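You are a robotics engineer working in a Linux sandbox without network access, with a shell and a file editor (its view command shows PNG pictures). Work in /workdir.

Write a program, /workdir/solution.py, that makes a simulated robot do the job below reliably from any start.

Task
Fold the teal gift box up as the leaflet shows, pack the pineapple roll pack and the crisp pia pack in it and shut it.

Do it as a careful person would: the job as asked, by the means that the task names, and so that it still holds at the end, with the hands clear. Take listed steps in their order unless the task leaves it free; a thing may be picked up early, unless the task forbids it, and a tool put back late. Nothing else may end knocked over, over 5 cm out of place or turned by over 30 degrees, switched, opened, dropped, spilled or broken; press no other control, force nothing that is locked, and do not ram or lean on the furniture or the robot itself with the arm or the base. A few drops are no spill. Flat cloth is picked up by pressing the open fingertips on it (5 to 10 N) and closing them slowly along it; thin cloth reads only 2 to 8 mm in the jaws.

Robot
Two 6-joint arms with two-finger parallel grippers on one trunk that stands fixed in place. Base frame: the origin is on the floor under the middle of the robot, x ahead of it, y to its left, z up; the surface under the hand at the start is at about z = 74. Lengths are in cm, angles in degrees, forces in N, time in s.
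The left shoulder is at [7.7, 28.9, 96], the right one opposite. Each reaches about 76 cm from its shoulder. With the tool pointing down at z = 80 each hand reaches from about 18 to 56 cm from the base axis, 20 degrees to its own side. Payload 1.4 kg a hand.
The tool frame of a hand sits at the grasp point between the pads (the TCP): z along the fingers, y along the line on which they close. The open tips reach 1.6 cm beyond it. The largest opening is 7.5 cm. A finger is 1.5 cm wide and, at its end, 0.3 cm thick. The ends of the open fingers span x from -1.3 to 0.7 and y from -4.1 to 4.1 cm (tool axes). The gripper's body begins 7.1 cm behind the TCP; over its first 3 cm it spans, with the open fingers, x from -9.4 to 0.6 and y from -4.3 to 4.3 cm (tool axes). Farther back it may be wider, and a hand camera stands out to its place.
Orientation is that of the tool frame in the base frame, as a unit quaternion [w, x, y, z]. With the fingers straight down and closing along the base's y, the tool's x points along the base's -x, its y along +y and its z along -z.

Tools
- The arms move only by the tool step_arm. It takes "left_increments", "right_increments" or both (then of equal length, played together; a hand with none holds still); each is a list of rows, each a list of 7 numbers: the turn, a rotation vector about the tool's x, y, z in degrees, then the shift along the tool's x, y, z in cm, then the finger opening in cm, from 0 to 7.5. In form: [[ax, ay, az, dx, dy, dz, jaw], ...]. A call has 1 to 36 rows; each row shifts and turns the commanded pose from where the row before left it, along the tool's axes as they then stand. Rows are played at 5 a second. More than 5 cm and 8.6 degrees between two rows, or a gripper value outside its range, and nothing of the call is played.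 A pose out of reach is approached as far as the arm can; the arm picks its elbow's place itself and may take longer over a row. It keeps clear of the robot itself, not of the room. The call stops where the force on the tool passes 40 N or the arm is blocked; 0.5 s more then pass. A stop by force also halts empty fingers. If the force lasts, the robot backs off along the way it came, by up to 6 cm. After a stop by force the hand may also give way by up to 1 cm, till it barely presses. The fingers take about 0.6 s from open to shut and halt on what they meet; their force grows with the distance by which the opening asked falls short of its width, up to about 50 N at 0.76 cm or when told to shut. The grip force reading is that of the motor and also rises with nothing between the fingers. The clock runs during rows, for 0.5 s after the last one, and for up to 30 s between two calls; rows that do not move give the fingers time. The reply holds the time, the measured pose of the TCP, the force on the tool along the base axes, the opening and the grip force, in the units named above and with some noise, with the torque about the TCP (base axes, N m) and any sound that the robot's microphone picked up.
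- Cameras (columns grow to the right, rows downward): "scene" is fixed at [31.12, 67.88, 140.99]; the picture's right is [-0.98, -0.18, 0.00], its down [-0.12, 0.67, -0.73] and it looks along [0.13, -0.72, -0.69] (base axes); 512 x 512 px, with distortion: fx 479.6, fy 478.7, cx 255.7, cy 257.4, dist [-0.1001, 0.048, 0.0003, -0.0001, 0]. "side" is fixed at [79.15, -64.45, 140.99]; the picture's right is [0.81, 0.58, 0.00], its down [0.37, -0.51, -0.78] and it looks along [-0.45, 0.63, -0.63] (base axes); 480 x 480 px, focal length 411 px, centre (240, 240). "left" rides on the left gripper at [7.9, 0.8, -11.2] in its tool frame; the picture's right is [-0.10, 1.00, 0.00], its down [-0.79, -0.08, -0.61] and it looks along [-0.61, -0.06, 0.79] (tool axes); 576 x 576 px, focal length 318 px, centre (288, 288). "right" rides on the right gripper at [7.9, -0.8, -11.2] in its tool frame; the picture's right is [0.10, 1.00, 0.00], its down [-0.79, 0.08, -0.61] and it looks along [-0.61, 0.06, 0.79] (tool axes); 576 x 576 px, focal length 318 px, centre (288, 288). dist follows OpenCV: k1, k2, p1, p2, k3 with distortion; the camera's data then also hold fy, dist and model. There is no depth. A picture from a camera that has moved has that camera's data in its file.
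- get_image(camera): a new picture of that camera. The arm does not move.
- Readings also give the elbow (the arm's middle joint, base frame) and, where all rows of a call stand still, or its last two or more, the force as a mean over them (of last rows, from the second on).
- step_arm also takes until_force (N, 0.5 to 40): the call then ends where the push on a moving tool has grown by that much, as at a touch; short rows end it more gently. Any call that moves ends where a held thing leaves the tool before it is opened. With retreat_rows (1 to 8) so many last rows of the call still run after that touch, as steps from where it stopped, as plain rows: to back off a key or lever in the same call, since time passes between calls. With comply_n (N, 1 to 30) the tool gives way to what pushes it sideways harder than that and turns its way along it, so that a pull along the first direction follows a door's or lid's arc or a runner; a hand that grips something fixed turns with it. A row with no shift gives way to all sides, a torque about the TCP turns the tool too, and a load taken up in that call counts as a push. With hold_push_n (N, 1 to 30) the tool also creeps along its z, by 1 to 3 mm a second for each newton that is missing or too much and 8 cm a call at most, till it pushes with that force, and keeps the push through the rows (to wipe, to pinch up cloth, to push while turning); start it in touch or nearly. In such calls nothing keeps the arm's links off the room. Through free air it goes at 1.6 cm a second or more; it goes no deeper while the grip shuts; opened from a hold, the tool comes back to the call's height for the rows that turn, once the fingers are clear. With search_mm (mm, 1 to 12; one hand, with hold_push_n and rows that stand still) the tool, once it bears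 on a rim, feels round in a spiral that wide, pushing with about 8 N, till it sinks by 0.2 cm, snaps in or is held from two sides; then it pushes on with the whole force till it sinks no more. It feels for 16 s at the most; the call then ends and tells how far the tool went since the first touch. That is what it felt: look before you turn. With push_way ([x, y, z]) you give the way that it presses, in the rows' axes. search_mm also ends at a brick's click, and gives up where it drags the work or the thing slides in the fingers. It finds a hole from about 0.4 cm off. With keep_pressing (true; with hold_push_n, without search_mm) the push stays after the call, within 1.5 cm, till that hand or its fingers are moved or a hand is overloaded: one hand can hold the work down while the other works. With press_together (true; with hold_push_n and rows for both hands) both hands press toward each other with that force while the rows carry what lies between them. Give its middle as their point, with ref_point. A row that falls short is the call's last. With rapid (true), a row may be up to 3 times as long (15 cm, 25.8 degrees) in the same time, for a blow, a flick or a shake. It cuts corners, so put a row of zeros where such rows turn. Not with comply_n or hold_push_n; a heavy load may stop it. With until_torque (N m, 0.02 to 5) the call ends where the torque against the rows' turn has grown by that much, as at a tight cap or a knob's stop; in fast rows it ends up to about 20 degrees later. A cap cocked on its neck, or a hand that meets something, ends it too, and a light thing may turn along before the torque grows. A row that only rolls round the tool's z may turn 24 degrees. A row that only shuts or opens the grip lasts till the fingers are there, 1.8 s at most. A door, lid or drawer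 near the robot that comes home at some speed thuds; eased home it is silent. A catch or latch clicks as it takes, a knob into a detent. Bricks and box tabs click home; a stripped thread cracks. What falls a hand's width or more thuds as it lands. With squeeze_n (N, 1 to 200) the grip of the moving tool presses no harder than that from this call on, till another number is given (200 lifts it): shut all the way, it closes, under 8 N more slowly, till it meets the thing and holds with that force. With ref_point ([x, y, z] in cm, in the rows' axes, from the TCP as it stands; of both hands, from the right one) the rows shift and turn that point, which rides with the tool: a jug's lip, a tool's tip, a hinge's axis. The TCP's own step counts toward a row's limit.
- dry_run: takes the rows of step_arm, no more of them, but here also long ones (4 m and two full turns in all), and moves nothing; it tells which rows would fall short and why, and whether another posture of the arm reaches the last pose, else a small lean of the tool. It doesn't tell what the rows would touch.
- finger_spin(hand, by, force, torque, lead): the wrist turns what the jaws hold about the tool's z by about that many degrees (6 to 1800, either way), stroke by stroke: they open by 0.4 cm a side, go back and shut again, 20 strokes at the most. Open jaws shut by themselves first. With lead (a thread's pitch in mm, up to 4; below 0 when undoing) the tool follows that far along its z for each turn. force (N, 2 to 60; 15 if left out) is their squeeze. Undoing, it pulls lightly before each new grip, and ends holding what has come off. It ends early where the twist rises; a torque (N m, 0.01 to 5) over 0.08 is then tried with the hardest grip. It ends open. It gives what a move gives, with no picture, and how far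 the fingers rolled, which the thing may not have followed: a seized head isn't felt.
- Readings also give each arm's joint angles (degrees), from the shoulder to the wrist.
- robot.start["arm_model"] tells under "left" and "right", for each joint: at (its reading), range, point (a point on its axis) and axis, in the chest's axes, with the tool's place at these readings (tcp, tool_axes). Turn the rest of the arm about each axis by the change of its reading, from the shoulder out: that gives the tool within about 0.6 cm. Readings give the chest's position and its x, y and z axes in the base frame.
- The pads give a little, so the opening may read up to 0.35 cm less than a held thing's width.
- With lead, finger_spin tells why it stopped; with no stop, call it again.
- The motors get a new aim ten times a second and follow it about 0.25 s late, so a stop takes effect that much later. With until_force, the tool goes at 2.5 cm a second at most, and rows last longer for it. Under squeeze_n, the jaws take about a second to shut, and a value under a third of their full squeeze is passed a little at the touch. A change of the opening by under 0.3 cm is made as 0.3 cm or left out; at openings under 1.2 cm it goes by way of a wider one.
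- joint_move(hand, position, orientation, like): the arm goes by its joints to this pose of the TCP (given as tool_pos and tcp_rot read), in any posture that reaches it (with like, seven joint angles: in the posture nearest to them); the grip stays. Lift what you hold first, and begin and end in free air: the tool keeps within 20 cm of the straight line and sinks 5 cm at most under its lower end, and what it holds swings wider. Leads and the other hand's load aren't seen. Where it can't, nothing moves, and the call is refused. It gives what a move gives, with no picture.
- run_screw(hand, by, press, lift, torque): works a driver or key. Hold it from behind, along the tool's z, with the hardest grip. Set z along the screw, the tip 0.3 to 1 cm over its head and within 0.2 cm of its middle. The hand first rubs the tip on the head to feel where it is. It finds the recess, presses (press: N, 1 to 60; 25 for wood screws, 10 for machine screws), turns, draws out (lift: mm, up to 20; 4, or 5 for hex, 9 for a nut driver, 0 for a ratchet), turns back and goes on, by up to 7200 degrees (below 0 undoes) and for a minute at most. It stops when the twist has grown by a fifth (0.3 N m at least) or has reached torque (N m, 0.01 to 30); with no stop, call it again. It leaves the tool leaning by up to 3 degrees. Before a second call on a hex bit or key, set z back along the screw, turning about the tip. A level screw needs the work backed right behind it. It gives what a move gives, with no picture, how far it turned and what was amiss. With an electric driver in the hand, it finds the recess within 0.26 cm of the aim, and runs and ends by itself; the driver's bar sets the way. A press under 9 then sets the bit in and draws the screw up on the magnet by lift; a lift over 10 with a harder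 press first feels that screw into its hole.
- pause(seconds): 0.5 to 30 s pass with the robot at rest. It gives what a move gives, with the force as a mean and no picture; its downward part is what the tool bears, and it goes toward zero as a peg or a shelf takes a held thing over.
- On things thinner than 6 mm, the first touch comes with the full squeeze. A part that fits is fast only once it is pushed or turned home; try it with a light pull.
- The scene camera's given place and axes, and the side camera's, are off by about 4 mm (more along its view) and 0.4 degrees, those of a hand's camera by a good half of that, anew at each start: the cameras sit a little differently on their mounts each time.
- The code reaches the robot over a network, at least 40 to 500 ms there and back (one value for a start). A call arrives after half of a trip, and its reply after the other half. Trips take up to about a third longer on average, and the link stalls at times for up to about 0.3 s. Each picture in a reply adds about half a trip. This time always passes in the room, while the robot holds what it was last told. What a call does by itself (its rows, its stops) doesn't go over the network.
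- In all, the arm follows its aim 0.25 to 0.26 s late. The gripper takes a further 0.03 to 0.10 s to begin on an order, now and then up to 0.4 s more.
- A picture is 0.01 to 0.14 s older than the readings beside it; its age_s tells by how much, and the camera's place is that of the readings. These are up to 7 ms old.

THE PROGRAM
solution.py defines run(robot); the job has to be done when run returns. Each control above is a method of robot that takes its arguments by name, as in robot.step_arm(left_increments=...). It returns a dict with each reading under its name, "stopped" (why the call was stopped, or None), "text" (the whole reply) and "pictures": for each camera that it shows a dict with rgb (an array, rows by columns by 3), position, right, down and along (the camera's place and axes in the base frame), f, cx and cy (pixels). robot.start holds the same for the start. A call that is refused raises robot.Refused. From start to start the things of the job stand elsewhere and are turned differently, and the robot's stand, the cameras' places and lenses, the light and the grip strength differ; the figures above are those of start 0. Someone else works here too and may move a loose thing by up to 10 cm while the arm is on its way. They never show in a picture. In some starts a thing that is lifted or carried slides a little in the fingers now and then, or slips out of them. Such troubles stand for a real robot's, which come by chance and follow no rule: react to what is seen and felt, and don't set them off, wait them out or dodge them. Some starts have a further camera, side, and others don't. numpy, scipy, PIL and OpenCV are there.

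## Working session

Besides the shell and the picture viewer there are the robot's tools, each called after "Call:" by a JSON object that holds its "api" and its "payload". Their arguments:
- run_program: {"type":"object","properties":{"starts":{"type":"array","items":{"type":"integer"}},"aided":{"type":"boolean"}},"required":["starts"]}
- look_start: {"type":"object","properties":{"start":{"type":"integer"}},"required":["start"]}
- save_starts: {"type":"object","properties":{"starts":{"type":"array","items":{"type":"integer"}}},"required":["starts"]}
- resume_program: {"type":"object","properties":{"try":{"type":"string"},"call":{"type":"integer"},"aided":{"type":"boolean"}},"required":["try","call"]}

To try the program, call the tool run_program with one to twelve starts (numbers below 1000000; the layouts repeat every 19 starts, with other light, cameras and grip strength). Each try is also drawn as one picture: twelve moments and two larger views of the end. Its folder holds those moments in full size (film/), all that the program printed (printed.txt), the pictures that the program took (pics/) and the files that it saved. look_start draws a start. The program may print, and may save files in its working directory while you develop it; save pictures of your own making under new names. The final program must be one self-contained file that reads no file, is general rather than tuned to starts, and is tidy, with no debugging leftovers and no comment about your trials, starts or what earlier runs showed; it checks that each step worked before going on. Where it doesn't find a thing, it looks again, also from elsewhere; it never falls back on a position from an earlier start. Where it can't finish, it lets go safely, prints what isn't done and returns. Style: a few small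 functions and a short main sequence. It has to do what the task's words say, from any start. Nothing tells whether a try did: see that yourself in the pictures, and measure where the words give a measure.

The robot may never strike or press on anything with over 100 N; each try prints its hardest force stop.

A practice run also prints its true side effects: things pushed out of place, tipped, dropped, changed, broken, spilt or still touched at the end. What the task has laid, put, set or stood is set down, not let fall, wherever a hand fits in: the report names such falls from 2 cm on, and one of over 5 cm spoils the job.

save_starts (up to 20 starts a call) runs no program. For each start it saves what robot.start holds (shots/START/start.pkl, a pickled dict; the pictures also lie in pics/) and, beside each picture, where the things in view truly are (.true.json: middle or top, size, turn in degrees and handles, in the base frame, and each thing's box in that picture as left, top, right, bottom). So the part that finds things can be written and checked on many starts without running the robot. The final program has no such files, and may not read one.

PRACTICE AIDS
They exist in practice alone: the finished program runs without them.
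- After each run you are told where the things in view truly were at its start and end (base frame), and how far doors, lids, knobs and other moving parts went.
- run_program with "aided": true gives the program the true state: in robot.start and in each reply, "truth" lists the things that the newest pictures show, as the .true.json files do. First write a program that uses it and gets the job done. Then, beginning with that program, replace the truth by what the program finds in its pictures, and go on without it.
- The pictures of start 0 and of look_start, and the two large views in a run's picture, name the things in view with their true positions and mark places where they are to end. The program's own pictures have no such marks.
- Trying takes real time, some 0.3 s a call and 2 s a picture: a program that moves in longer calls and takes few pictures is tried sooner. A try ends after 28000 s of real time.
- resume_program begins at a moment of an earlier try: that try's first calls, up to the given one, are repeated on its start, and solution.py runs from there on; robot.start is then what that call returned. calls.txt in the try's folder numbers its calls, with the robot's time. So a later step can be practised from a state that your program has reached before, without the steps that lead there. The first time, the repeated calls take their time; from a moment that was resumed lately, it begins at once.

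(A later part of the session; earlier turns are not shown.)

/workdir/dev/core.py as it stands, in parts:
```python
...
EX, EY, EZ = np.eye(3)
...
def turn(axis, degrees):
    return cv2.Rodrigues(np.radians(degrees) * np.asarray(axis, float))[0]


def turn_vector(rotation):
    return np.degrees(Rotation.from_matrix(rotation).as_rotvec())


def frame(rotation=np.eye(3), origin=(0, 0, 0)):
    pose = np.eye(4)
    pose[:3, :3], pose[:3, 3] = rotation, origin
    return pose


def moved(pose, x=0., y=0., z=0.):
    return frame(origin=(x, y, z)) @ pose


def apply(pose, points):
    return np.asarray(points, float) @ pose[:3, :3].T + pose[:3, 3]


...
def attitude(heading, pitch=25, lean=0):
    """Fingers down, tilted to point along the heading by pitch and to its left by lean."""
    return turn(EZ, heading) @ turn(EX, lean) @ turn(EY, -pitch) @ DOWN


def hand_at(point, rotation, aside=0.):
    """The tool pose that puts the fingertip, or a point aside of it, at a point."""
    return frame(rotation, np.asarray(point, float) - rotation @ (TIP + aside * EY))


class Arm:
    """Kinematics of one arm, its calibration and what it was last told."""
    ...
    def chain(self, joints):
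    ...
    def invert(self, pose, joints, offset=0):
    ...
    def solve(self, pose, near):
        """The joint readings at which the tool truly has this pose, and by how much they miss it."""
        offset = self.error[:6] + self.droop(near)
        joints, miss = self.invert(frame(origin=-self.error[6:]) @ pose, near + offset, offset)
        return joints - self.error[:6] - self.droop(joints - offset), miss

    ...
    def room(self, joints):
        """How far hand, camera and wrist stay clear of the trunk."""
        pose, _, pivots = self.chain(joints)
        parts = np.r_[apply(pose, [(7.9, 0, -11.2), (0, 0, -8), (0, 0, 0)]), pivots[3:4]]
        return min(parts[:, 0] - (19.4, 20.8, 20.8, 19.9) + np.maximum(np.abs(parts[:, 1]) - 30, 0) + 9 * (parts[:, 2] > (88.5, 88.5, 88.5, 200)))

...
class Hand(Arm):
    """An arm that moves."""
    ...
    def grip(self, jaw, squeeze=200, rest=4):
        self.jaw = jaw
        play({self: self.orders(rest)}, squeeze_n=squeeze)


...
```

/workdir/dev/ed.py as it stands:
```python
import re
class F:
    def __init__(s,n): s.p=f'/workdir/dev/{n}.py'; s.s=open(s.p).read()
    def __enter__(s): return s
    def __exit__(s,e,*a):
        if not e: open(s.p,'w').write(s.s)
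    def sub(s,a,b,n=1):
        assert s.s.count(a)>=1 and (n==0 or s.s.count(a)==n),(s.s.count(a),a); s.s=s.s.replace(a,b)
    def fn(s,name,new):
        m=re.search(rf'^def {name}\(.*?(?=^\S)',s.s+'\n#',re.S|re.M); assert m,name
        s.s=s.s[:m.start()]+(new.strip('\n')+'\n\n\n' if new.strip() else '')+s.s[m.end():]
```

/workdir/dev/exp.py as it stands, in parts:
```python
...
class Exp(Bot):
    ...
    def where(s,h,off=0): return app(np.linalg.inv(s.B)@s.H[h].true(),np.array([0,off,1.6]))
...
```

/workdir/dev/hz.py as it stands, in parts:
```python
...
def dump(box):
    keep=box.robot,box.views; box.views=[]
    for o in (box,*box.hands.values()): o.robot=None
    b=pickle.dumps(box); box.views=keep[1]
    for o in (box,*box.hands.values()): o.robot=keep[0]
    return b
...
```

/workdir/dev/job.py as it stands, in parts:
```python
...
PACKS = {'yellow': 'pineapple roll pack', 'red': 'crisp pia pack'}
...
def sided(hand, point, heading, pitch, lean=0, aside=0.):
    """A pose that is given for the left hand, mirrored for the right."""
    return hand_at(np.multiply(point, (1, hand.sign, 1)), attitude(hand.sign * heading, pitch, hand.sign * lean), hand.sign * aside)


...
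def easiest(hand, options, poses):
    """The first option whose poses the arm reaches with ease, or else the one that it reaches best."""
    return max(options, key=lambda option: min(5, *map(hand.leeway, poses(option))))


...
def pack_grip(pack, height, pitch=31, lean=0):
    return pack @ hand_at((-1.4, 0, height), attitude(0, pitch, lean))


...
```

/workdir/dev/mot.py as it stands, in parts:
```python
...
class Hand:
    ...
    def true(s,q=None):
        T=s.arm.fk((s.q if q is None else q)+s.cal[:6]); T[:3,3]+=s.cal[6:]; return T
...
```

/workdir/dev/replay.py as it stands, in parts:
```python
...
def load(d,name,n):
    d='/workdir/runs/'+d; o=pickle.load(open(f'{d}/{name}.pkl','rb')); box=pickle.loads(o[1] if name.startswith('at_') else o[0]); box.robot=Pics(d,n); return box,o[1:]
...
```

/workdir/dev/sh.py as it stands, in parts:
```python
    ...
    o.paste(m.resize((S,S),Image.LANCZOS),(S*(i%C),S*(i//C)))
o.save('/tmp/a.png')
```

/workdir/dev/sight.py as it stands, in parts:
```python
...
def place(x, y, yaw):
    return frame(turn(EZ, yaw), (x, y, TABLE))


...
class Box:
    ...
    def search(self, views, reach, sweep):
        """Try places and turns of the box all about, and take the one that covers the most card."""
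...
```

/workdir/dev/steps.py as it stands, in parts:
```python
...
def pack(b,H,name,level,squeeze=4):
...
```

View /workdir/runs/108_start4/film.png

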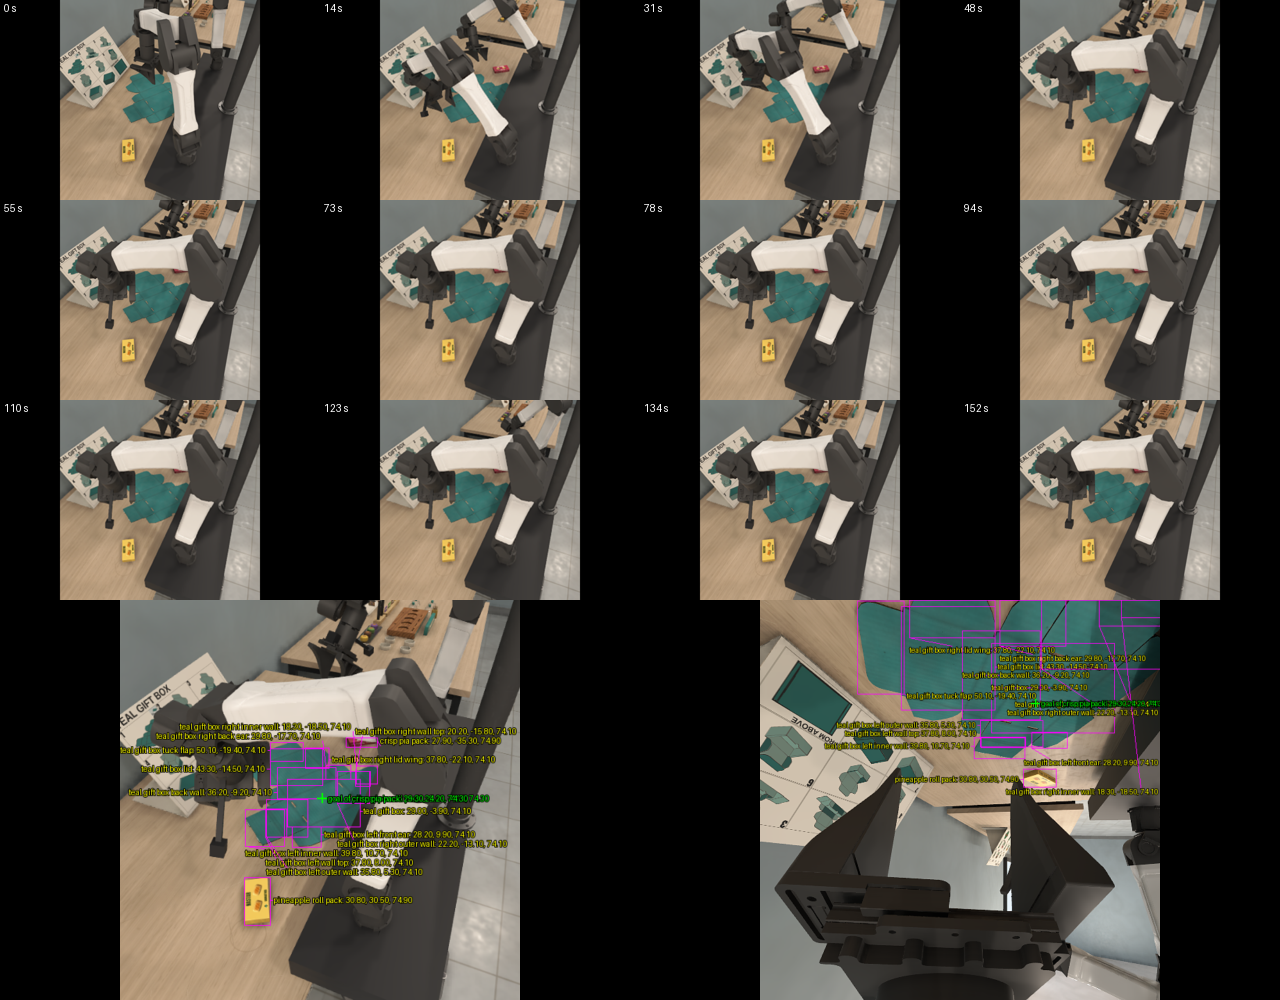

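```bash
cd /workdir; ls runs/108_start4 | head; sed -n 28,50p runs/108_start4/calls.txt | cut -c1-260; cat dev/fk.py; ls shots | head -30
```

```text
calls.txt
film
film.png
pics
printed.txt
solution.py
28 48.4 s step_arm
29 48.9 s get_image
30 49.6 s get_image
31 50.4 s get_image
32 51.1 s get_image
33 51.9 s get_image
34 52.6 s get_image
35 53.3 s get_image
36 54.1 s get_image
37 54.9 s get_image
38 55.6 s get_image
39 56.4 s get_image
40 57.1 s get_image
41 61.0 s step_arm
42 62.4 s step_arm
43 63.8 s step_arm
44 64.2 s get_image
45 65.7 s step_arm
46 67.5 s step_arm
47 69.5 s step_arm
48 72.6 s step_arm
49 74.4 s step_arm
50 74.9 s get_image
"""dev/py dev/fk.py [layouts]: runs job.STEPS on a kinematic stand-in with random arm errors"""
import sys,pickle,glob,json,traceback
from geo import between
import job,sight
from job import *
np.set_printoptions(precision=1,suppress=True,linewidth=220)
def caller(): return next((f'{f.name}:{f.lineno}' for f in traceback.extract_stack()[::-1] if f.filename.endswith('job.py') and not f.name.startswith('<')),'')
class Fake:
    Refused=RuntimeError
    def __init__(s,n,seed):
        s.start=pickle.load(open(f'/workdir/shots/{n}/start.pkl','rb')); s.T={t['name']:t for f in glob.glob(f'/workdir/shots/{n}/pics/*.true.json') for t in json.load(open(f))['things']}
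        L=Hand(s,'left'); s.H=dict(left=L,right=L.other); s.cmd={k:H.sent for k,H in s.H.items()}; s.q={k:H.joints for k,H in s.H.items()}; s.w={}; s.clock=0; rng=np.random.default_rng(seed); s.held=None; s.squeeze=200
        s.packs={c:place(*s.T[m]['centre'][:2],s.T[m]['yaw']) for c,m in PACKS.items()}
        for H in s.H.values():
            e=np.r_[np.clip(rng.normal(size=6),-2,2)*[.7,.2,.4,3.2,1.6,2],0,0,0]; H.error=e; e[6:]=H.reading[:3,3]-H.true_pose()[:3,3]+rng.normal(size=3)*.3; H.rebase()
    def warn(s,k,v): s.w.setdefault(caller()+' '+k,round(float(v),1))
    def pause(s,seconds): s.clock+=seconds
    def step_arm(s,**kw):
        r={'stopped':None,'text':'heard: click, click'}; s.squeeze=kw.get('squeeze_n',s.squeeze); N=0
        for k,H in s.H.items():
            rows=kw.get(k+'_increments',[]); N=max(N,len(rows))
            for i,row in enumerate(rows):
                assert 0<=row[6]<=7.5
                s.cmd[k]=s.cmd[k]@frame(turn(row[:3],1),row[3:6]); s.q[k],m=H.invert(s.cmd[k],s.q[k]); cam=apply(s.cmd[k],(7.9,0,-11.2)); j5=H.chain(s.q[k])[2][3]
                if m>1: s.warn(k[0]+' MISS J%d'%(np.minimum(s.q[k]-H.low,H.high-s.q[k]).argmin()+1),m)
                if cam[0]<19 and cam[2]<88 and abs(cam[1])<30: s.warn(k[0]+' CAM',cam[0])
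                if j5[0]<19.5 and j5[1]*H.sign<33: s.warn(k[0]+' WRIST',j5[0])
            if rows and (gap(H.true_pose(H.aim),H.goal)[0]>.25 or gap(H.true_pose(H.aim),H.goal)[1]>5) and 'survey' not in caller(): s.warn(k[0]+' off %.1f'%gap(H.true_pose(H.aim),H.goal)[0],gap(H.true_pose(H.aim),H.goal)[1])
            if rows and H.true_pose(H.aim)[2,3]<90 and apply(H.true_pose(H.aim),(8.7,0,-12.2))[2]<75.5: s.warn(k[0]+' camlow',apply(H.true_pose(H.aim),(8.7,0,-12.2))[2]-74)
            T=H.chain(H.aim)[0]; x,y,z,w=Rotation.from_matrix(T[:3,:3]).as_quat(); width=H.jaw
            if H.jaw<5.2:
                near=[c for c,p in s.packs.items() if s.held==(k,c) or np.linalg.norm(p[:3,3]-H.true_pose(H.aim)[:3,3])<3.5]; width=max(.2,H.jaw) if s.squeeze>9 else 6
                if near and H.jaw>3: s.held=k,near[0]; width=5; s.packs[near[0]]=place(*apply(H.true_pose(H.aim),TIP)[:2]+(1.4,0),0)
            elif s.held and s.held[0]==k: s.held=None
            r.update({k+'_tool_pos':T[:3,3],k+'_tcp_rot':[w,x,y,z],k+'_joint angles':np.insert(H.aim,2,0),k+'_width':width,k+'_gripper_force':3})
        L,R=s.H.values()
        if gap(L.goal,R.goal)[0]<22:
            d=between(L.goal,L.jaw,R.goal,R.jaw)
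            if d<2: s.warn('hands',d)
        s.clock+=.2*N+.8; return r
def look(box,expected=None,**k):
    box.robot.clock+=2
    for n,v in (expected or {}).items(): box.doubt(n,1,26 if n=='front' and v<26 else 100 if (n,v)==('tuck',90) else v)
Box.measure=lambda *a:None; Hand.level=lambda *a:None; Box.look=look; Box.photograph=lambda *a:None; Box.fits=lambda b:True; Box.search=lambda *a:None; Box.calibrate_hands=lambda *a,**k:None
def insist(box,task,done,action,*hands,tries=4):
    for _ in range(2):
        if done(): return
        action(box,*hands)
    if not done(): print('  not done:',task)
job.insist=insist
def one(n,seed):
    F=Fake(n,seed); box=Box(F,F.H.values()); t=F.T['teal gift box']; job.find_pack=lambda v,c,*a,**k:F.packs[c]; job.fit_pack=lambda v,c,p,*a,**k:p; job.finger_mount=lambda v,m:m
    def search(*a): box.state[:3]=*t['centre'][:2],t['yaw']+90
    box.search=search; box.view=lambda *a:type('V',(),{'camera':''})
    for f,_ in job.STEPS:
        try: f(box,*F.H.values())
        except Trouble as e: print('  STOP',[f'{t.name}:{t.lineno}' for t in traceback.extract_tb(e.__traceback__) if t.filename.endswith('job.py')][-1],e); break
    print(n,f't={F.clock:.0f}','dq4',[round(float(H.error[3])) for H in F.H.values()],F.w,flush=True)
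if __name__=='__main__':
    from multiprocessing import Pool
    Pool(2).starmap(one,[(n%19,n) for n in (map(int,sys.argv[1:]) if len(sys.argv)>1 else range(19))])
0
1
10
11
12
13
14
15
16
17
18
2
3
4
5
6
7
8
9
```

```bash
cd /workdir; cp solution.py dev/merged_108.py; cat > solution.py <<'EOF'
import sys,pickle; sys.path.insert(0,'/workdir/dev')
from job import *
def run(robot):
    L=Hand(robot,'left'); rng=np.random.default_rng(0); out=[]
    for n in range(700):
        H=(L,L.other)[n%2]
        while True:
            y,z=rng.uniform(5,55),rng.uniform(74.5,92); a=rng.uniform(-110,110),rng.uniform(-10,60),rng.uniform(-30,30)
            P=sided(H,(38,y,z),*a); Q=moved(P,x=-24)
            q,m=H.solve(P,H.solve(P,H.zero)[0])
            if m<.1: break
        def row(A,B): return [*turn_vector(A[:3,:3].T@B[:3,:3]).tolist(),*((B[:3,3]-A[:3,3])@A[:3,:3]).tolist(),7.5]
        try: r=robot.dry_run(**{H.side+'_increments':[row(H.sent,P),row(P,Q)]})
        except robot.Refused as e: r={'text':'REF '+str(e)}
        if n<3: print(r)
        out.append((H.side,y,z,a,P,r['text']))
    pickle.dump(out,open('dry.pkl','wb'))
EOF
```

```text
(no output)
```

Call:
{"api": "run_program", "payload": {"starts": [4], "aided": true}}

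```text
start 4: the program ran to its end; ended at 352 s after 700 calls; force stops 0; side effects: none; picture: runs/109_start4/film.png
truly, at the start (base frame, cm): teal gift box middle [29.0, -3.9, 74.1], turned -126.0 degrees; pineapple roll pack middle [30.8, 30.5, 74.9], turned -60.0 degrees; teal gift box inside top [29.3, -4.2, 74.3], turned -126.0 degrees; crisp pia pack middle [27.9, -35.3, 74.9], turned -145.0 degrees; teal gift box left front ear middle [28.2, 9.9, 74.1], turned to -0.0 degrees (shut 90.0, open 0.0); teal gift box front wall middle [21.8, 1.4, 74.1], turned to 0.0 degrees (shut 90.0, open 0.0); teal gift box left outer wall middle [35.8, 5.3, 74.1], turned to -0.0 degrees (shut 90.0, open 0.0); teal gift box right back ear middle [29.8, -17.7, 74.1], turned to 0.0 degrees (shut 90.0, open 0.0); teal gift box right lid wing middle [37.8, -22.1, 74.1], turned to 0.0 degrees (shut 90.0, open 0.0); teal gift box left wall top middle [37.8, 8.0, 74.1], turned to 0.0 degrees (shut 90.0, open 0.0); teal gift box left inner wall middle [39.8, 10.7, 74.1], turned to 0.0 degrees (shut 90.0, open 0.0); teal gift box right wall top middle [20.2, -15.8, 74.1], turned to 0.0 degrees (shut 90.0, open 0.0); teal gift box right outer wall middle [22.2, -13.1, 74.1], turned to -0.0 degrees (shut 90.0, open 0.0); teal gift box lid middle [43.3, -14.5, 74.1], turned to -0.0 degrees (shut 90.0, open 0.0); teal gift box back wall middle [36.2, -9.2, 74.1], turned to -0.0 degrees (shut 90.0, open 0.0); teal gift box left back ear middle [42.4, -0.6, 74.1], turned to 0.0 degrees (shut 90.0, open 0.0)
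truly, at the end (base frame, cm): teal gift box middle [29.0, -3.9, 74.1], turned -126.0 degrees; pineapple roll pack middle [30.8, 30.5, 74.9], turned -60.0 degrees; teal gift box inside top [29.3, -4.2, 74.3], turned -126.0 degrees; crisp pia pack middle [27.9, -35.3, 74.9], turned -145.0 degrees; teal gift box left front ear middle [28.2, 9.9, 74.1], turned to -0.0 degrees (shut 90.0, open 0.0); teal gift box front wall middle [21.8, 1.4, 74.1], turned to 0.0 degrees (shut 90.0, open 0.0); teal gift box left outer wall middle [35.8, 5.3, 74.1], turned to -0.0 degrees (shut 90.0, open 0.0); teal gift box right back ear middle [29.8, -17.7, 74.1], turned to 0.0 degrees (shut 90.0, open 0.0); teal gift box right lid wing middle [37.8, -22.1, 74.1], turned to 0.0 degrees (shut 90.0, open 0.0); teal gift box left wall top middle [37.8, 8.0, 74.1], turned to 0.0 degrees (shut 90.0, open 0.0); teal gift box left inner wall middle [39.8, 10.7, 74.1], turned to 0.0 degrees (shut 90.0, open 0.0); teal gift box right wall top middle [20.2, -15.8, 74.1], turned to 0.0 degrees (shut 90.0, open 0.0); teal gift box right outer wall middle [22.2, -13.1, 74.1], turned to -0.0 degrees (shut 90.0, open 0.0); teal gift box lid middle [43.3, -14.5, 74.1], turned to -0.0 degrees (shut 90.0, open 0.0); teal gift box back wall middle [36.2, -9.2, 74.1], turned to -0.0 degrees (shut 90.0, open 0.0); teal gift box left back ear middle [42.4, -0.6, 74.1], turned to 0.0 degrees (shut 90.0, open 0.0)
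truly, parts that move: teal gift box left front ear turns from 90 (shut) to 0 (open) degrees: -0 at the start, -0 to -0 on the way, -0 at the end; teal gift box front wall turns from 90 (shut) to 0 (open) degrees: 0 at the start, 0 to 0 on the way, 0 at the end; teal gift box left outer wall turns from 90 (shut) to 0 (open) degrees: -0 at the start, -0 to -0 on the way, -0 at the end; teal gift box right back ear turns from 90 (shut) to 0 (open) degrees: 0 at the start, 0 to 0 on the way, 0 at the end; teal gift box right lid wing turns from 90 (shut) to 0 (open) degrees: 0 at the start, 0 to 0 on the way, 0 at the end; teal gift box left wall top turns from 90 (shut) to 0 (open) degrees: 0 at the start, 0 to 0 on the way, 0 at the end; teal gift box left inner wall turns from 90 (shut) to 0 (open) degrees: 0 at the start, 0 to 0 on the way, 0 at the end; teal gift box right wall top turns from 90 (shut) to 0 (open) degrees: 0 at the start, 0 to 0 on the way, 0 at the end
pack', 'centre': [27.9, -35.3, 74.9], 'size': [10.0, 5.2, 1.8], 'yaw': -145.0, 'tilt': 0, 'foot_top_z': [74.0, 75.8]}, {'name': 'teal gift box left front ear', 'centre': [28.2, 9.9, 74.1], 'handles': [[29.8, 11.3, 74.1]], 'moves': 'turns', 'axis': [0.8, -0.59, 0.0], 'pivot': [26.5, 7.9, 74.1], 'now': -0.0, 'shut_open': [90.0, 0.0]}, {'name': 'teal gift box front wall', 'centre': [21.8, 1.4, 74.1], 'moves': 'turns', 'axis': [0.59, 0.8, 0.0], 'pivot': [24.3, -0.4, 74.1], 'now': 0.0, 'shut_open': [90.0, 0.0]}, {'name': 'teal gift box left outer wall', 'centre': [35.8, 5.3, 74.1], 'moves': 'turns', 'axis': [0.8, -0.59, 0.0], 'pivot': [33.9, 2.8, 74.1], 'now': -0.0, 'shut_open': [90.0, 0.0]}, {'name': 'teal gift box right back ear', 'centre': [29.8, -17.7, 74.1], 'handles': [[28.3, -19.1, 74.1]], 'moves': 'turns',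 'axis': [-0.8, 0.59, 0.0], 'pivot': [31.5, -15.7, 74.1], 'now': 0.0, 'shut_open': [90.0, 0.0]}, {'name': 'teal gift box right lid wing', 'centre': [37.8, -22.1, 74.1], 'handles': [[37.5, -24.6, 74.1]], 'moves': 'turns', 'axis': [-0.8, 0.59, 0.0], 'pivot': [38.9, -20.2, 74.1], 'now': 0.0, 'shut_open': [90.0, 0.0]}, {'name': 'teal gift box left wall top', 'centre': [37.8, 8.0, 74.1], 'moves': 'turns', 'axis': [0.8, -0.59, 0.0], 'pivot': [37.6, 7.7, 74.1], 'now': 0.0, 'shut_open': [90.0, 0.0]}, {'name': 'teal gift box left inner wall', 'centre': [39.8, 10.7, 74.1], 'handles': [[41.1, 12.4, 74.1]], 'moves': 'turns', 'axis': [0.8, -0.59, 0.0], 'pivot': [38.0, 8.2, 74.1], 'now': 0.0, 'shut_open': [90.0, 0.0]}, {'name': 'teal gift box right wall top', 'centre': [20.2, -15.8, 74.1], 'moves': 'turns', 'axis': [-0.8, 0.59, 0.0], 'pivot': [20.4, -15.5, 74.1], 'now': 0.0, 'shut_open': [90.0, 0.0]}, {'name': 'teal gift box right outer wall', 'centre': [22.2, -13.1, 74.1], 'moves': 'turns', 'axis': [-0.8, 0.59, 0.0], 'pivot': [24.1, -10.6, 74.1], 'now': -0.0, 'shut_open': [90.0, 0.0]}, {'name': 'teal gift box lid', 'centre': [43.3, -14.5, 74.1], 'moves': 'turns', 'axis': [-0.59, -0.8, 0.0], 'pivot': [38.7, -11.0, 74.1], 'now': -0.0, 'shut_open': [90.0, 0.0]}, {'name': 'teal gift box back wall', 'centre': [36.2, -9.2, 74.1], 'moves': 'turns', 'axis': [-0.59, -0.8, 0.0], 'pivot': [33.8, -7.4, 74.1], 'now': -0.0, 'shut_open': [90.0, 0.0]}, {'name': 'teal gift box left back ear', 'centre': [42.4, -0.6, 74.1], 'handles': [[43.3, 1.3, 74.1]], 'moves': 'turns', 'axis': [0.8, -0.59, 0.0], 'pivot': [41.0, -2.8, 74.1], 'now': 0.0, 'shut_open': [90.0, 0.0]}], 'pictures': {}}
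```

```bash
cd /workdir; cat > /tmp/d.py <<'EOF'
import pickle,re,collections
out=pickle.load(open('/workdir/runs/109_start4/dry.pkl','rb'))
for o in out[:5]: print(o[0],round(o[1]),round(o[2]),[round(v) for v in o[3]],repr(o[5][:400]))
print(collections.Counter(re.sub(r'[-\d.]+','N',o[5])[:200] for o in out).most_common(12))
EOF
dev/py /tmp/d.py
```

```text
left 37 79 [-101, -9, 19] "left hand would fall short: row 2 (row 2: the arm would meet the robot's body; short by 12.4 cm and 0.0 degrees; no clear posture reaches the last pose from here)"
right 51 85 [50, 28, 26] 'every row is in reach'
left 46 75 [79, -8, 14] 'every row is in reach'
right 14 90 [9, 11, -5] 'every row is in reach'
left 6 77 [38, 35, 7] "left hand would fall short: row 2 (row 2: the arm would meet the robot's body; short by 15.6 cm and 0.0 degrees; no clear posture reaches the last pose from here)"
[("left hand would fall short: row N (row N: the arm would meet the robot's body; short by N cm and N degrees; no clear posture reaches the last pose from here)", 200), ("right hand would fall short: row N (row N: the arm would meet the robot's body; short by N cm and N degrees; no clear posture reaches the last pose from here)", 197), ('every row is in reach', 110), ("left hand would fall short: row N (row N: the arm would meet the robot's body; short by N cm and N degrees; no clear posture reaches the last pose from here; it does with the tool turned by [N, N, N] ", 47), ("right hand would fall short: row N (row N: the arm would meet the robot's body; short by N cm and N degrees; no clear posture reaches the last pose from here; it does with the tool turned by [N, N, N]", 42), ('right hand would fall short: row N (row N: joint N at its end (N is at the shoulder); short by N cm and N degrees; no clear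 posture reaches the last pose from here)', 28), ('left hand would fall short: row N (row N: joint N at its end (N is at the shoulder); short by N cm and N degrees; no clear posture reaches the last pose from here)', 25), ('right hand would fall short: row N (row N: joint N at its end (N is at the shoulder); short by N cm and N degrees; no clear posture reaches the last pose from here; it does with the tool turned by [N,', 11), ('left hand would fall short: row N (row N: joint N at its end (N is at the shoulder); short by N cm and N degrees; no clear posture reaches the last pose from here; it does with the tool turned by [N, ', 10), ('right hand would fall short: row N (row N: the arm would meet the other arm; short by N cm and N degrees; no clear posture reaches the last pose from here)', 9), ('right hand would fall short: row N, N (row N: the arm would meet the other arm; short by N cm and N degrees; no clear posture reaches the last pose from here)', 6), ("left hand would fall short: row N (row N: the arm would meet the robot's body; short by N cm and N degrees; another posture of the arm reaches the last pose)", 4)]
```

```bash
cd /workdir; cat > /tmp/d.py <<'EOF'
import pickle,re,collections
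from job import *
np.set_printoptions(precision=1,suppress=True,linewidth=220)
out=pickle.load(open('/workdir/runs/109_start4/dry.pkl','rb'))
st=pickle.load(open('/workdir/shots/4/start.pkl','rb')); A={s:Arm(st,s) for s in('left','right')}
D=[]
for side,y,z,a,P,t in out:
    m=re.search(r"short: row 2 \(row 2: the arm would meet the robot's body; short by ([\d.]+) cm and ([\d.]+)",t)
    H=A[side]
    if m: T=moved(P,x=-24+float(m[1])); hit=1
    elif t.startswith('every'): T=moved(P,x=-24); hit=0
    else: continue
    q,miss=H.invert(T,H.invert(P,H.invert(P,H.zero)[0])[0])
    piv=H.chain(q)[2]; S=np.array([1,H.sign,1])
    D.append(dict(side=side,hit=hit,T=T,q=q,room=H.room(q),cam=apply(T,(7.9,0,-11.2))*S,body=apply(T,(0,0,-8))*S,tcp=T[:3,3]*S,j5=piv[3]*S,j6=piv[4]*S,a=a))
pickle.dump(D,open('/tmp/D.pkl','wb'))
import cv2
img=np.full((600,1200,3),255,np.uint8)
for d in D:
    parts=[d[k] for k in('cam','body','tcp','j5')]; i=np.argmin([p[0]-c for p,c in zip(parts,(19.4,20.8,20.8,19.9))]); p=parts[i]
    col=[(0,0,255),(0,160,0),(255,0,0),(0,0,0)][i]
    cv2.circle(img,(int(p[1]*8+20),int(600-(p[0]+5)*18)),3,col,-1 if d['hit'] else 1)
    if p[1]<36: cv2.circle(img,(int((p[2]-70)*10+650),int(600-(p[0]+5)*18)),3,col,-1 if d['hit'] else 1)
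for v in range(0,70,10): cv2.putText(img,str(v),(v*8+12,595),0,.4,0); cv2.line(img,(v*8+20,0),(v*8+20,580),(220,220,220))
for v in range(70,125,10): cv2.putText(img,str(v),((v-70)*10+642,595),0,.4,0); cv2.line(img,((v-70)*10+650,0),((v-70)*10+650,580),(220,220,220))
for v in range(0,30,5): cv2.putText(img,str(v),(0,600-(v+5)*18),0,.4,0); cv2.line(img,(20,600-(v+5)*18),(1200,600-(v+5)*18),(220,220,220))
cv2.imwrite('/tmp/a.png',img)
r=np.array([d['room'] for d in D if d['hit']]); print(np.percentile(r,[0,5,25,50,75,90,95,100]))
EOF
dev/py /tmp/d.py
```

```text
[-17.5  -7.6  -2.5  -0.2   2.9   7.8  10.8  15.8]
```

View /tmp/a.png

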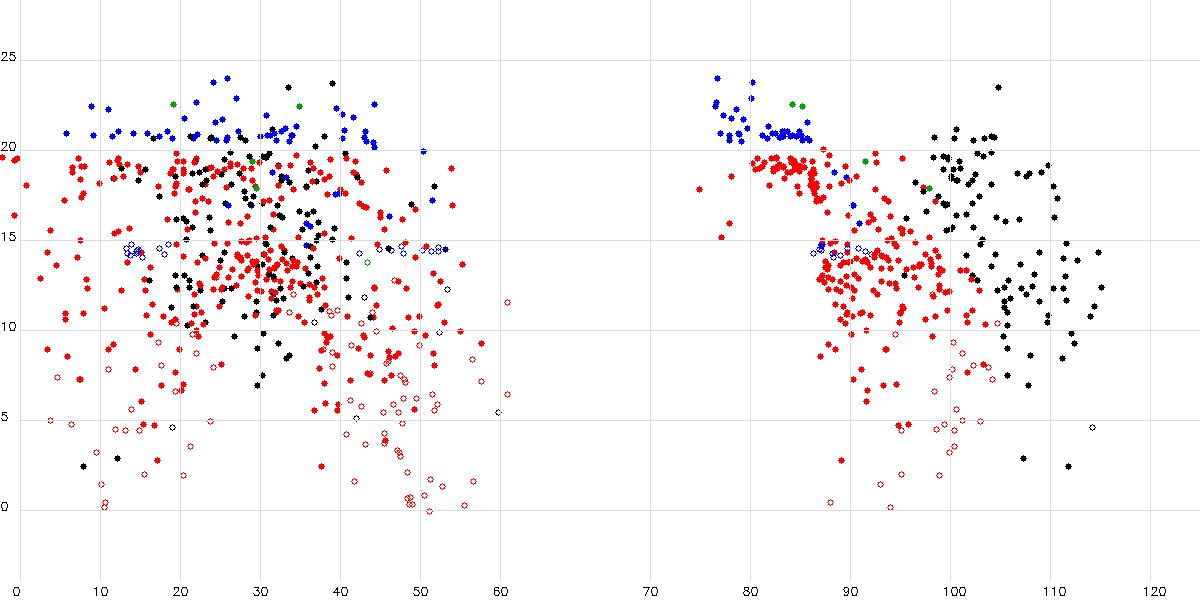

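```bash
cd /workdir; cat > /tmp/e.py <<'EOF'
import pickle
from job import *
from scipy.optimize import least_squares
np.set_printoptions(precision=1,suppress=True,linewidth=220)
D=pickle.load(open('/tmp/D.pkl','rb'))
PT=[(0,4,1.3),(0,-4,1.3),(0,0,0),(0,4.3,-8),(0,-4.3,-8),(-9,4.3,-8),(-9,-4.3,-8),(7.9,0,-11.2),(0,0,-15)]
G=[0,0,1,2,2,3,3,4,5,6]
X=np.array([np.r_[apply(d['T'],PT)*(1,1 if d['side']=='left' else -1,1),[d['j5']]] for d in D]); hit=np.array([d['hit'] for d in D])>0
def dist(p):
    r=p[:7][G]; r2=p[7:14][G]; Y,Z0,Z1,sx,sy,sz=p[14:]
    a=np.linalg.norm(np.maximum(np.stack([X[...,0]-15,X[...,1]-Y,np.maximum(X[...,2]-Z1,Z0-X[...,2])],-1),0),axis=-1)-r
    b=np.linalg.norm(np.stack([X[...,0]-sx,X[...,1]-sy,np.maximum(X[...,2]-sz,0)],-1),axis=-1)-r2
    return np.c_[a,b]
def res(p):
    d=dist(p).min(1); return np.where(hit,d,np.minimum(d,0))
best=None
rng=np.random.default_rng(0)
for k in range(30):
    p0=np.r_[3,5.5,4,3,4.3,5,6, 6,8,8,7,8,9,11, 45,80,83,7.7,28.9,98]+rng.normal(size=20)*(k>0)
    s=least_squares(res,p0,loss='soft_l1',f_scale=.3)
    if best is None or s.cost<best.cost: best=s
p=best.x; print(p,best.cost); r=res(p); print(np.percentile(r[hit],[0,2,10,25,50,75,90,98,100])); print(np.bincount(dist(p).argmin(1)[hit],minlength=20))
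low=[(d['tcp'][0],d['tcp'][1],d['tcp'][2],*d['a'],d['cam'][0],d['j5'][0]) for d in D if d['hit'] and d['tcp'][0]>21.3 and d['cam'][0]>20 and d['j5'][0]>20.5]
print(np.array(low))
EOF
dev/py /tmp/e.py
```

```text
[ 2.3  1.7  3.5  4.3  3.8 -3.6  9.4  7.9  4.2  7.7 10.   8.1  7.4  5.1 42.2 80.5 84.5  6.  29.2 96.8] 60.979784746962
[-2.4 -1.8 -0.9 -0.5 -0.   0.5  1.   1.6  2.5]
[ 59  60   1  42  48   9  13 138   0   0   5   6   0   7  13   3   4  81   1   0]
[[  21.7   25.4   79.4  -90.    30.6  -12.1   22.9   26.7]
 [  22.3   39.5   79.3  103.8   37.     1.9   25.6   24.9]
 [  21.5   24.4   85.7  106.9   20.    20.6   27.4   31.2]
 [  22.9   16.3   78.   -82.4   53.6   -5.8   21.2   20.7]
 [  23.3   24.7   78.3  -85.1   26.6    4.1   21.8   20.5]
 [  22.    40.3   78.9   84.9   52.8   16.1   20.9   26.3]
 [  23.7   24.2   80.3   99.2   -8.4    7.6   26.3   25.6]
 [  25.1   34.2   77.1  105.    -2.2   -0.5   27.    23.7]
 [  23.7   37.8   77.6  -86.6   18.2    9.8   21.6   20.7]
 [  22.6    7.6   81.1  -88.6   38.2   -2.4   22.5   20.6]
 [  23.1   41.5   79.3   80.9   49.3    4.7   21.1   21.1]
 [  22.4    9.    76.5  -99.8   21.4   -9.1   25.5   24.9]
 [  21.8   41.7   78.1   97.9   25.8    8.7   24.5   24.8]
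 [  22.2   11.    78.7  -78.6   23.4   -9.4   21.1   23.1]
 [  22.6   20.6   76.4   84.8   10.     0.    21.8   23.2]
 [  21.7   20.6   78.1   97.4    3.6   17.7   26.1   28.6]
 [  24.6   28.1   81.2  108.3   -3.8    1.7   27.2   23.5]
 [  22.5   44.3   79.2   93.1   13.9    1.8   23.4   22.4]
 [  21.9    6.    77.2   68.7    6.8    8.5   20.    26.5]
 [  23.9   30.    77.3   82.8   37.1  -10.    21.6   20.6]
 [  22.9   27.    80.1  107.7    6.7    9.6   27.3   26.3]
 [  23.2   36.1   77.4  -82.9   -7.8    6.3   21.1   21.6]
 [  22.9   14.9   80.8  -78.7   31.8   -3.7   20.7   20.7]
 [  24.    26.    76.8 -109.9   19.7   -5.4   28.5   27.1]
 [  21.3   34.6   81.8   81.6   32.8   13.8   20.6   25.8]
 [  21.9   30.9   77.3  -82.1   42.7  -15.6   20.8   28.1]
 [  24.5   26.4   80.4  -96.4    4.1    8.1   23.9   20.7]
 [  22.7   22.1   76.7   86.4   15.3    1.6   22.2   24. ]]
```

```bash
cd /workdir; cat > /tmp/e.py <<'EOF'
from ed import *
with F('core') as f: f.sub("np.abs(parts[:, 1]) - 30","np.abs(parts[:, 1]) - 45")
EOF
dev/py /tmp/e.py; cat > /tmp/f.py <<'EOF'
import pickle,glob,json
from job import *
np.set_printoptions(precision=1,suppress=True,linewidth=220)
for n in range(19):
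    st=pickle.load(open(f'/workdir/shots/{n}/start.pkl','rb')); T={t['name']:t for f in glob.glob(f'/workdir/shots/{n}/pics/*.true.json') for t in json.load(open(f))['things']}
    b=T['teal gift box']; o=[f"{n:2d} box {b['centre'][:2]} {b['yaw']+90:.0f} side={'side' in st['pictures']}"]
    for c,m in PACKS.items():
        t=T[m]; pack=place(*t['centre'][:2],t['yaw']); H=Arm(st,'left' if pack[1,3]>0 else 'right')
        leans=[(pitch, lean) for lean in (0, 12, -12) for pitch in (31, 15, 42, 0)]
        grips = [(end, lean) for lean in leans for end in (pack, pack @ frame(turn(EZ, 180)))]
        f=lambda grip: [pack_grip(grip[0], z, *grip[1]) for z in (.5, 9)]
        g=easiest(H,grips,f); o.append(f"| {t['centre'][:2]} h{np.degrees(np.arctan2(g[0][1,0],g[0][0,0])):.0f} {g[1]} lee {min(map(H.leeway,f(g))):.0f}")
    print(*o)
EOF
dev/py /tmp/f.py
```

```text
 0 box [40.6, -2.6] 13 side=True | [43.1, 26.3] h-55 (31, 0) lee 48 | [38.5, -33.0] h35 (31, 0) lee 30
 1 box [39.1, 0.4] -28 side=True | [50.3, 37.1] h5 (31, 0) lee 57 | [29.6, -30.7] h-43 (15, 0) lee 7
 2 box [33.9, 9.9] -10 side=True | [54.3, 34.4] h66 (31, 0) lee 38 | [30.1, -18.4] h-28 (0, 0) lee 12
 3 box [37.6, -14.7] 12 side=True | [49.4, 26.7] h-61 (31, 0) lee 48 | [59.5, -35.0] h66 (31, 0) lee 13
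 4 box [29.0, -3.9] -36 side=True | [30.8, 30.5] h-60 (31, 0) lee 17 | [27.9, -35.3] h35 (0, 0) lee 5
 5 box [31.3, 11.2] 18 side=True | [36.8, 38.0] h74 (31, 0) lee 38 | [31.4, -27.5] h88 (31, 0) lee 17
 6 box [41.7, -7.7] 7 side=True | [47.8, 19.1] h-27 (31, 0) lee 53 | [57.2, -32.4] h-55 (31, 0) lee 41
 7 box [48.2, 6.4] -68 side=True | [41.9, 35.2] h-12 (31, 0) lee 35 | [41.4, -30.2] h67 (31, 0) lee 40
 8 box [27.5, -6.9] 22 side=True | [29.7, 28.3] h76 (31, 0) lee 19 | [49.8, -31.3] h34 (31, 0) lee 60
 9 box [33.3, 14.0] -15 side=True | [38.6, 42.9] h32 (31, 0) lee 29 | [37.7, -31.3] h93 (31, 0) lee 6
10 box [32.6, 8.4] -6 side=True | [23.6, 42.4] h67 (15, 12) lee 6 | [40.2, -23.1] h4 (31, 0) lee 27
11 box [33.3, 8.8] 6 side=True | [29.5, 43.4] h21 (0, 0) lee 8 | [33.8, -28.7] h-17 (15, 0) lee 13
12 box [32.6, -0.6] -54 side=True | [53.4, 28.9] h-47 (31, 0) lee 52 | [29.5, -30.9] h-66 (31, 0) lee 18
13 box [39.0, 6.1] 6 side=True | [51.3, 38.8] h54 (31, 0) lee 55 | [45.7, -29.1] h-45 (31, 0) lee 53
14 box [43.9, 5.6] -18 side=True | [61.5, 30.3] h-22 (31, 0) lee 48 | [43.2, -22.9] h22 (31, 0) lee 39
15 box [29.5, -0.8] -32 side=True | [26.5, 34.2] h0 (0, 0) lee -7 | [37.0, -29.8] h17 (31, 0) lee 17
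16 box [29.3, 4.9] -9 side=True | [49.7, 23.1] h-33 (31, 0) lee 58 | [43.3, -23.2] h15 (31, 0) lee 38
17 box [28.4, 9.1] -21 side=True | [35.7, 41.0] h84 (31, 0) lee 40 | [52.5, -18.5] h98 (31, 0) lee 16
18 box [28.0, 8.9] 22 side=True | [30.9, 32.3] h-43 (15, 0) lee 12 | [21.3, -30.7] h106 (15, 12) lee 4
```

```bash
cd /workdir; cat > solution.py <<'EOF'
import sys,pickle; sys.path.insert(0,'/workdir/dev')
from job import *
def run(robot):
    L=Hand(robot,'left'); H=L.other; f=open('dry.txt','w')
    def row(A,B): return [*turn_vector(A[:3,:3].T@B[:3,:3]).tolist(),*((B[:3,3]-A[:3,3])@A[:3,:3]).tolist(),7.5]
    def lim(a,z=74.5,y=-30.7,jaw=7.5):
        P=hand_at((32,y,z),attitude(*a)); Q=moved(P,x=-20); R=[row(H.sent,P),row(P,Q)]
        for r in R: r[6]=jaw
        t=robot.dry_run(right_increments=R)['text']
        m=re.search(r"short: row 2 \(row 2: (.*?); short by ([\d.]+) cm",t)
        return '  12.0 ' if t.startswith('every') else f"{12+float(m[2]):6.1f}{' ' if 'body' in m[1] else 'j'}" if m else '     - '
    for h in 106,-74,90,-90,60,-60,30,0:
        for lean in (0,12,-12) if abs(h)>70 else (0,):
            print(f'h{h:4d} l{lean:3d}',*[lim((h,p,lean)) for p in (-25,-12,0,15,31,42,52)],'|z+3',*[lim((h,p,lean),77.5) for p in (-12,15,42)],file=f)
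    for h,s in (90,1),(-90,-1),(70,1),(-70,-1),(-110,-1):
        for lean in 25,35,45:
            print(f'sweep h{h:4d} l{lean:3d}',*[lim((h,p,s*lean),z,jaw=0) for z in (74.5,77,79) for p in (0,25)],file=f)
EOF
```

```text
(no output)
```

Call:
{"api": "run_program", "payload": {"starts": [18], "aided": true}}

```text
start 18: the program ran to its end; ended at 102 s after 250 calls; force stops 0; side effects: none; picture: runs/110_start18/film.png
truly, at the start (base frame, cm): teal gift box middle [28.0, 8.9, 74.1], turned -68.0 degrees; pineapple roll pack middle [30.9, 32.3, 74.9], turned 137.0 degrees; teal gift box inside top [28.4, 9.1, 74.3], turned -68.0 degrees; crisp pia pack middle [21.3, -30.7, 74.9], turned 106.0 degrees; teal gift box left back ear middle [32.1, 22.1, 74.1], turned to 0.0 degrees (shut 90.0, open 0.0); teal gift box left lid wing middle [40.9, 24.5, 74.1], turned to 0.0 degrees (shut 90.0, open 0.0); teal gift box left outer wall middle [23.6, 19.5, 74.1], turned to -0.0 degrees (shut 90.0, open 0.0); teal gift box left wall top middle [22.4, 22.6, 74.1], turned to 0.0 degrees (shut 90.0, open 0.0); teal gift box left inner wall middle [21.1, 25.7, 74.1], turned to 0.0 degrees (shut 90.0, open 0.0); teal gift box back wall middle [36.3, 12.4, 74.1], turned to -0.0 degrees (shut 90.0, open 0.0); teal gift box lid middle [44.4, 15.7, 74.1], turned to -0.0 degrees (shut 90.0, open 0.0); teal gift box left front ear middle [15.8, 15.4, 74.1], turned to -0.0 degrees (shut 90.0, open 0.0); teal gift box tuck flap middle [52.2, 18.9, 74.1], turned to -0.0 degrees (shut 90.0, open 0.0); teal gift box front wall middle [19.8, 5.5, 74.1], turned to 0.0 degrees (shut 90.0, open 0.0); teal gift box right back ear middle [40.2, 2.5,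 74.1], turned to 0.0 degrees (shut 90.0, open 0.0); teal gift box right lid wing middle [48.1, 7.0, 74.1], turned to 0.0 degrees (shut 90.0, open 0.0)
truly, at the end (base frame, cm): teal gift box middle [28.0, 8.9, 74.1], turned -68.0 degrees; pineapple roll pack middle [30.9, 32.3, 74.9], turned 137.0 degrees; teal gift box inside top [28.4, 9.1, 74.3], turned -68.0 degrees; crisp pia pack middle [21.3, -30.7, 74.9], turned 106.0 degrees; teal gift box left back ear middle [32.1, 22.1, 74.1], turned to 0.0 degrees (shut 90.0, open 0.0); teal gift box left lid wing middle [40.9, 24.5, 74.1], turned to 0.0 degrees (shut 90.0, open 0.0); teal gift box left outer wall middle [23.6, 19.5, 74.1], turned to -0.0 degrees (shut 90.0, open 0.0); teal gift box left wall top middle [22.4, 22.6, 74.1], turned to 0.0 degrees (shut 90.0, open 0.0); teal gift box left inner wall middle [21.1, 25.7, 74.1], turned to 0.0 degrees (shut 90.0, open 0.0); teal gift box back wall middle [36.3, 12.4, 74.1], turned to -0.0 degrees (shut 90.0, open 0.0); teal gift box lid middle [44.4, 15.7, 74.1], turned to -0.0 degrees (shut 90.0, open 0.0); teal gift box left front ear middle [15.8, 15.4, 74.1], turned to -0.0 degrees (shut 90.0, open 0.0); teal gift box tuck flap middle [52.2, 18.9, 74.1], turned to -0.0 degrees (shut 90.0, open 0.0); teal gift box front wall middle [19.8, 5.5, 74.1], turned to 0.0 degrees (shut 90.0, open 0.0); teal gift box right back ear middle [40.2, 2.5, 74.1], turned to 0.0 degrees (shut 90.0, open 0.0); teal gift box right lid wing middle [48.1, 7.0, 74.1], turned to 0.0 degrees (shut 90.0, open 0.0)
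truly, parts that move: teal gift box left back ear turns from 90 (shut) to 0 (open) degrees: 0 at the start, 0 to 0 on the way, 0 at the end; teal gift box left lid wing turns from 90 (shut) to 0 (open) degrees: 0 at the start, 0 to 0 on the way, 0 at the end; teal gift box left outer wall turns from 90 (shut) to 0 (open) degrees: -0 at the start, -0 to -0 on the way, -0 at the end; teal gift box left wall top turns from 90 (shut) to 0 (open) degrees: 0 at the start, 0 to 0 on the way, 0 at the end; teal gift box left inner wall turns from 90 (shut) to 0 (open) degrees: 0 at the start, 0 to 0 on the way, 0 at the end; teal gift box back wall turns from 90 (shut) to 0 (open) degrees: -0 at the start, -0 to -0 on the way, -0 at the end; teal gift box lid turns from 90 (shut) to 0 (open) degrees: -0 at the start, -0 to -0 on the way, -0 at the end; teal gift box left front ear turns from 90 (shut) to 0 (open) degrees: -0 at the start, -0 to -0 on the way, -0 at the end
```

```bash
cd /workdir; cat runs/110_start18/dry.txt
```

```text
h 106 l  0   25.0    25.5    25.2    24.6       -       -       -  |z+3   25.5    24.3       - 
h 106 l 12   24.9    24.5    23.9    22.8    23.1j      -       -  |z+3   24.5    22.1       - 
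h 106 l-12   24.9    26.4    26.7    26.4       -       -       -  |z+3   26.7    26.3       - 
h -74 l  0   21.6    22.0    22.4    23.0    23.6    24.0    24.2  |z+3   22.0    23.0    24.0 
h -74 l 12   22.8    23.4    23.9    24.5    24.9    25.1    25.7j |z+3   23.4    24.5    25.1 
h -74 l-12   20.4    20.6    21.0    21.5    22.1    22.6    23.1  |z+3   20.6    21.5    22.6 
h  90 l  0   22.7    22.7    22.7    22.7    22.7    28.1j      -  |z+3   22.7    22.7    28.1j
h  90 l 12   22.0    21.6    21.1    21.1    21.3    22.8j      -  |z+3   21.6    21.1    22.8j
h  90 l-12   24.0    24.2    24.3    24.8    25.1    31.6j      -  |z+3   24.2    24.7    31.6j
h -90 l  0   22.7    22.7    22.7    22.7    22.7    24.6j      -  |z+3   22.7    22.7    24.7j
h -90 l 12   24.2    24.3    24.3    24.6    24.9    29.1j      -  |z+3   24.3    24.7    29.1j
h -90 l-12   22.0    21.6    21.1    21.1    21.3    21.4    29.6j |z+3   21.6    21.1    21.4 
h  60 l  0   20.4    21.2    21.8    22.9    24.0    24.3    24.8  |z+3   21.2    22.9    24.3 
h -60 l  0   20.4    21.1    21.8    24.5    25.7    26.1    25.0  |z+3   21.1    22.9    26.4 
h  30 l  0   17.4    18.4    19.7    27.6    29.7    30.5    28.8j |z+3   18.4    21.3    30.5 
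h   0 l  0   14.1    16.8    20.1    29.2    31.8       -       -  |z+3   18.2    23.2       - 
sweep h  90 l 25   19.6    19.6    20.0    20.0    20.3    20.3 
sweep h  90 l 35   18.8    18.7    19.9    19.7    20.0    19.9 
sweep h  90 l 45   18.1    18.0    19.5    19.6    19.5    19.6 
sweep h -90 l 25   19.6    19.6    20.0    20.0    20.3    20.3 
sweep h -90 l 35   18.8    18.7    19.9    19.7    20.0    19.9 
sweep h -90 l 45   18.1    18.0    19.5    19.6    19.5    19.6 
sweep h  70 l 25   19.4    20.5    19.7    20.5    20.1    20.1 
sweep h  70 l 35   18.4    19.1    19.4    19.5    19.7    19.7 
sweep h  70 l 45   17.8    18.2    19.3    19.4    19.3    19.4 
sweep h -70 l 25   19.4    20.3    19.7    20.3    20.1    20.1 
sweep h -70 l 35   18.5    19.1    19.5    19.6    19.7    19.7 
sweep h -70 l 45   17.8    18.2    19.3    19.4    19.3    19.4 
sweep h-110 l 25   22.5    19.9    22.5    20.2    21.3    20.4 
sweep h-110 l 35   21.3    19.2    21.0    20.1    20.4    20.1 
sweep h-110 l 45   19.7    18.5    19.9       -    19.9       - 
```

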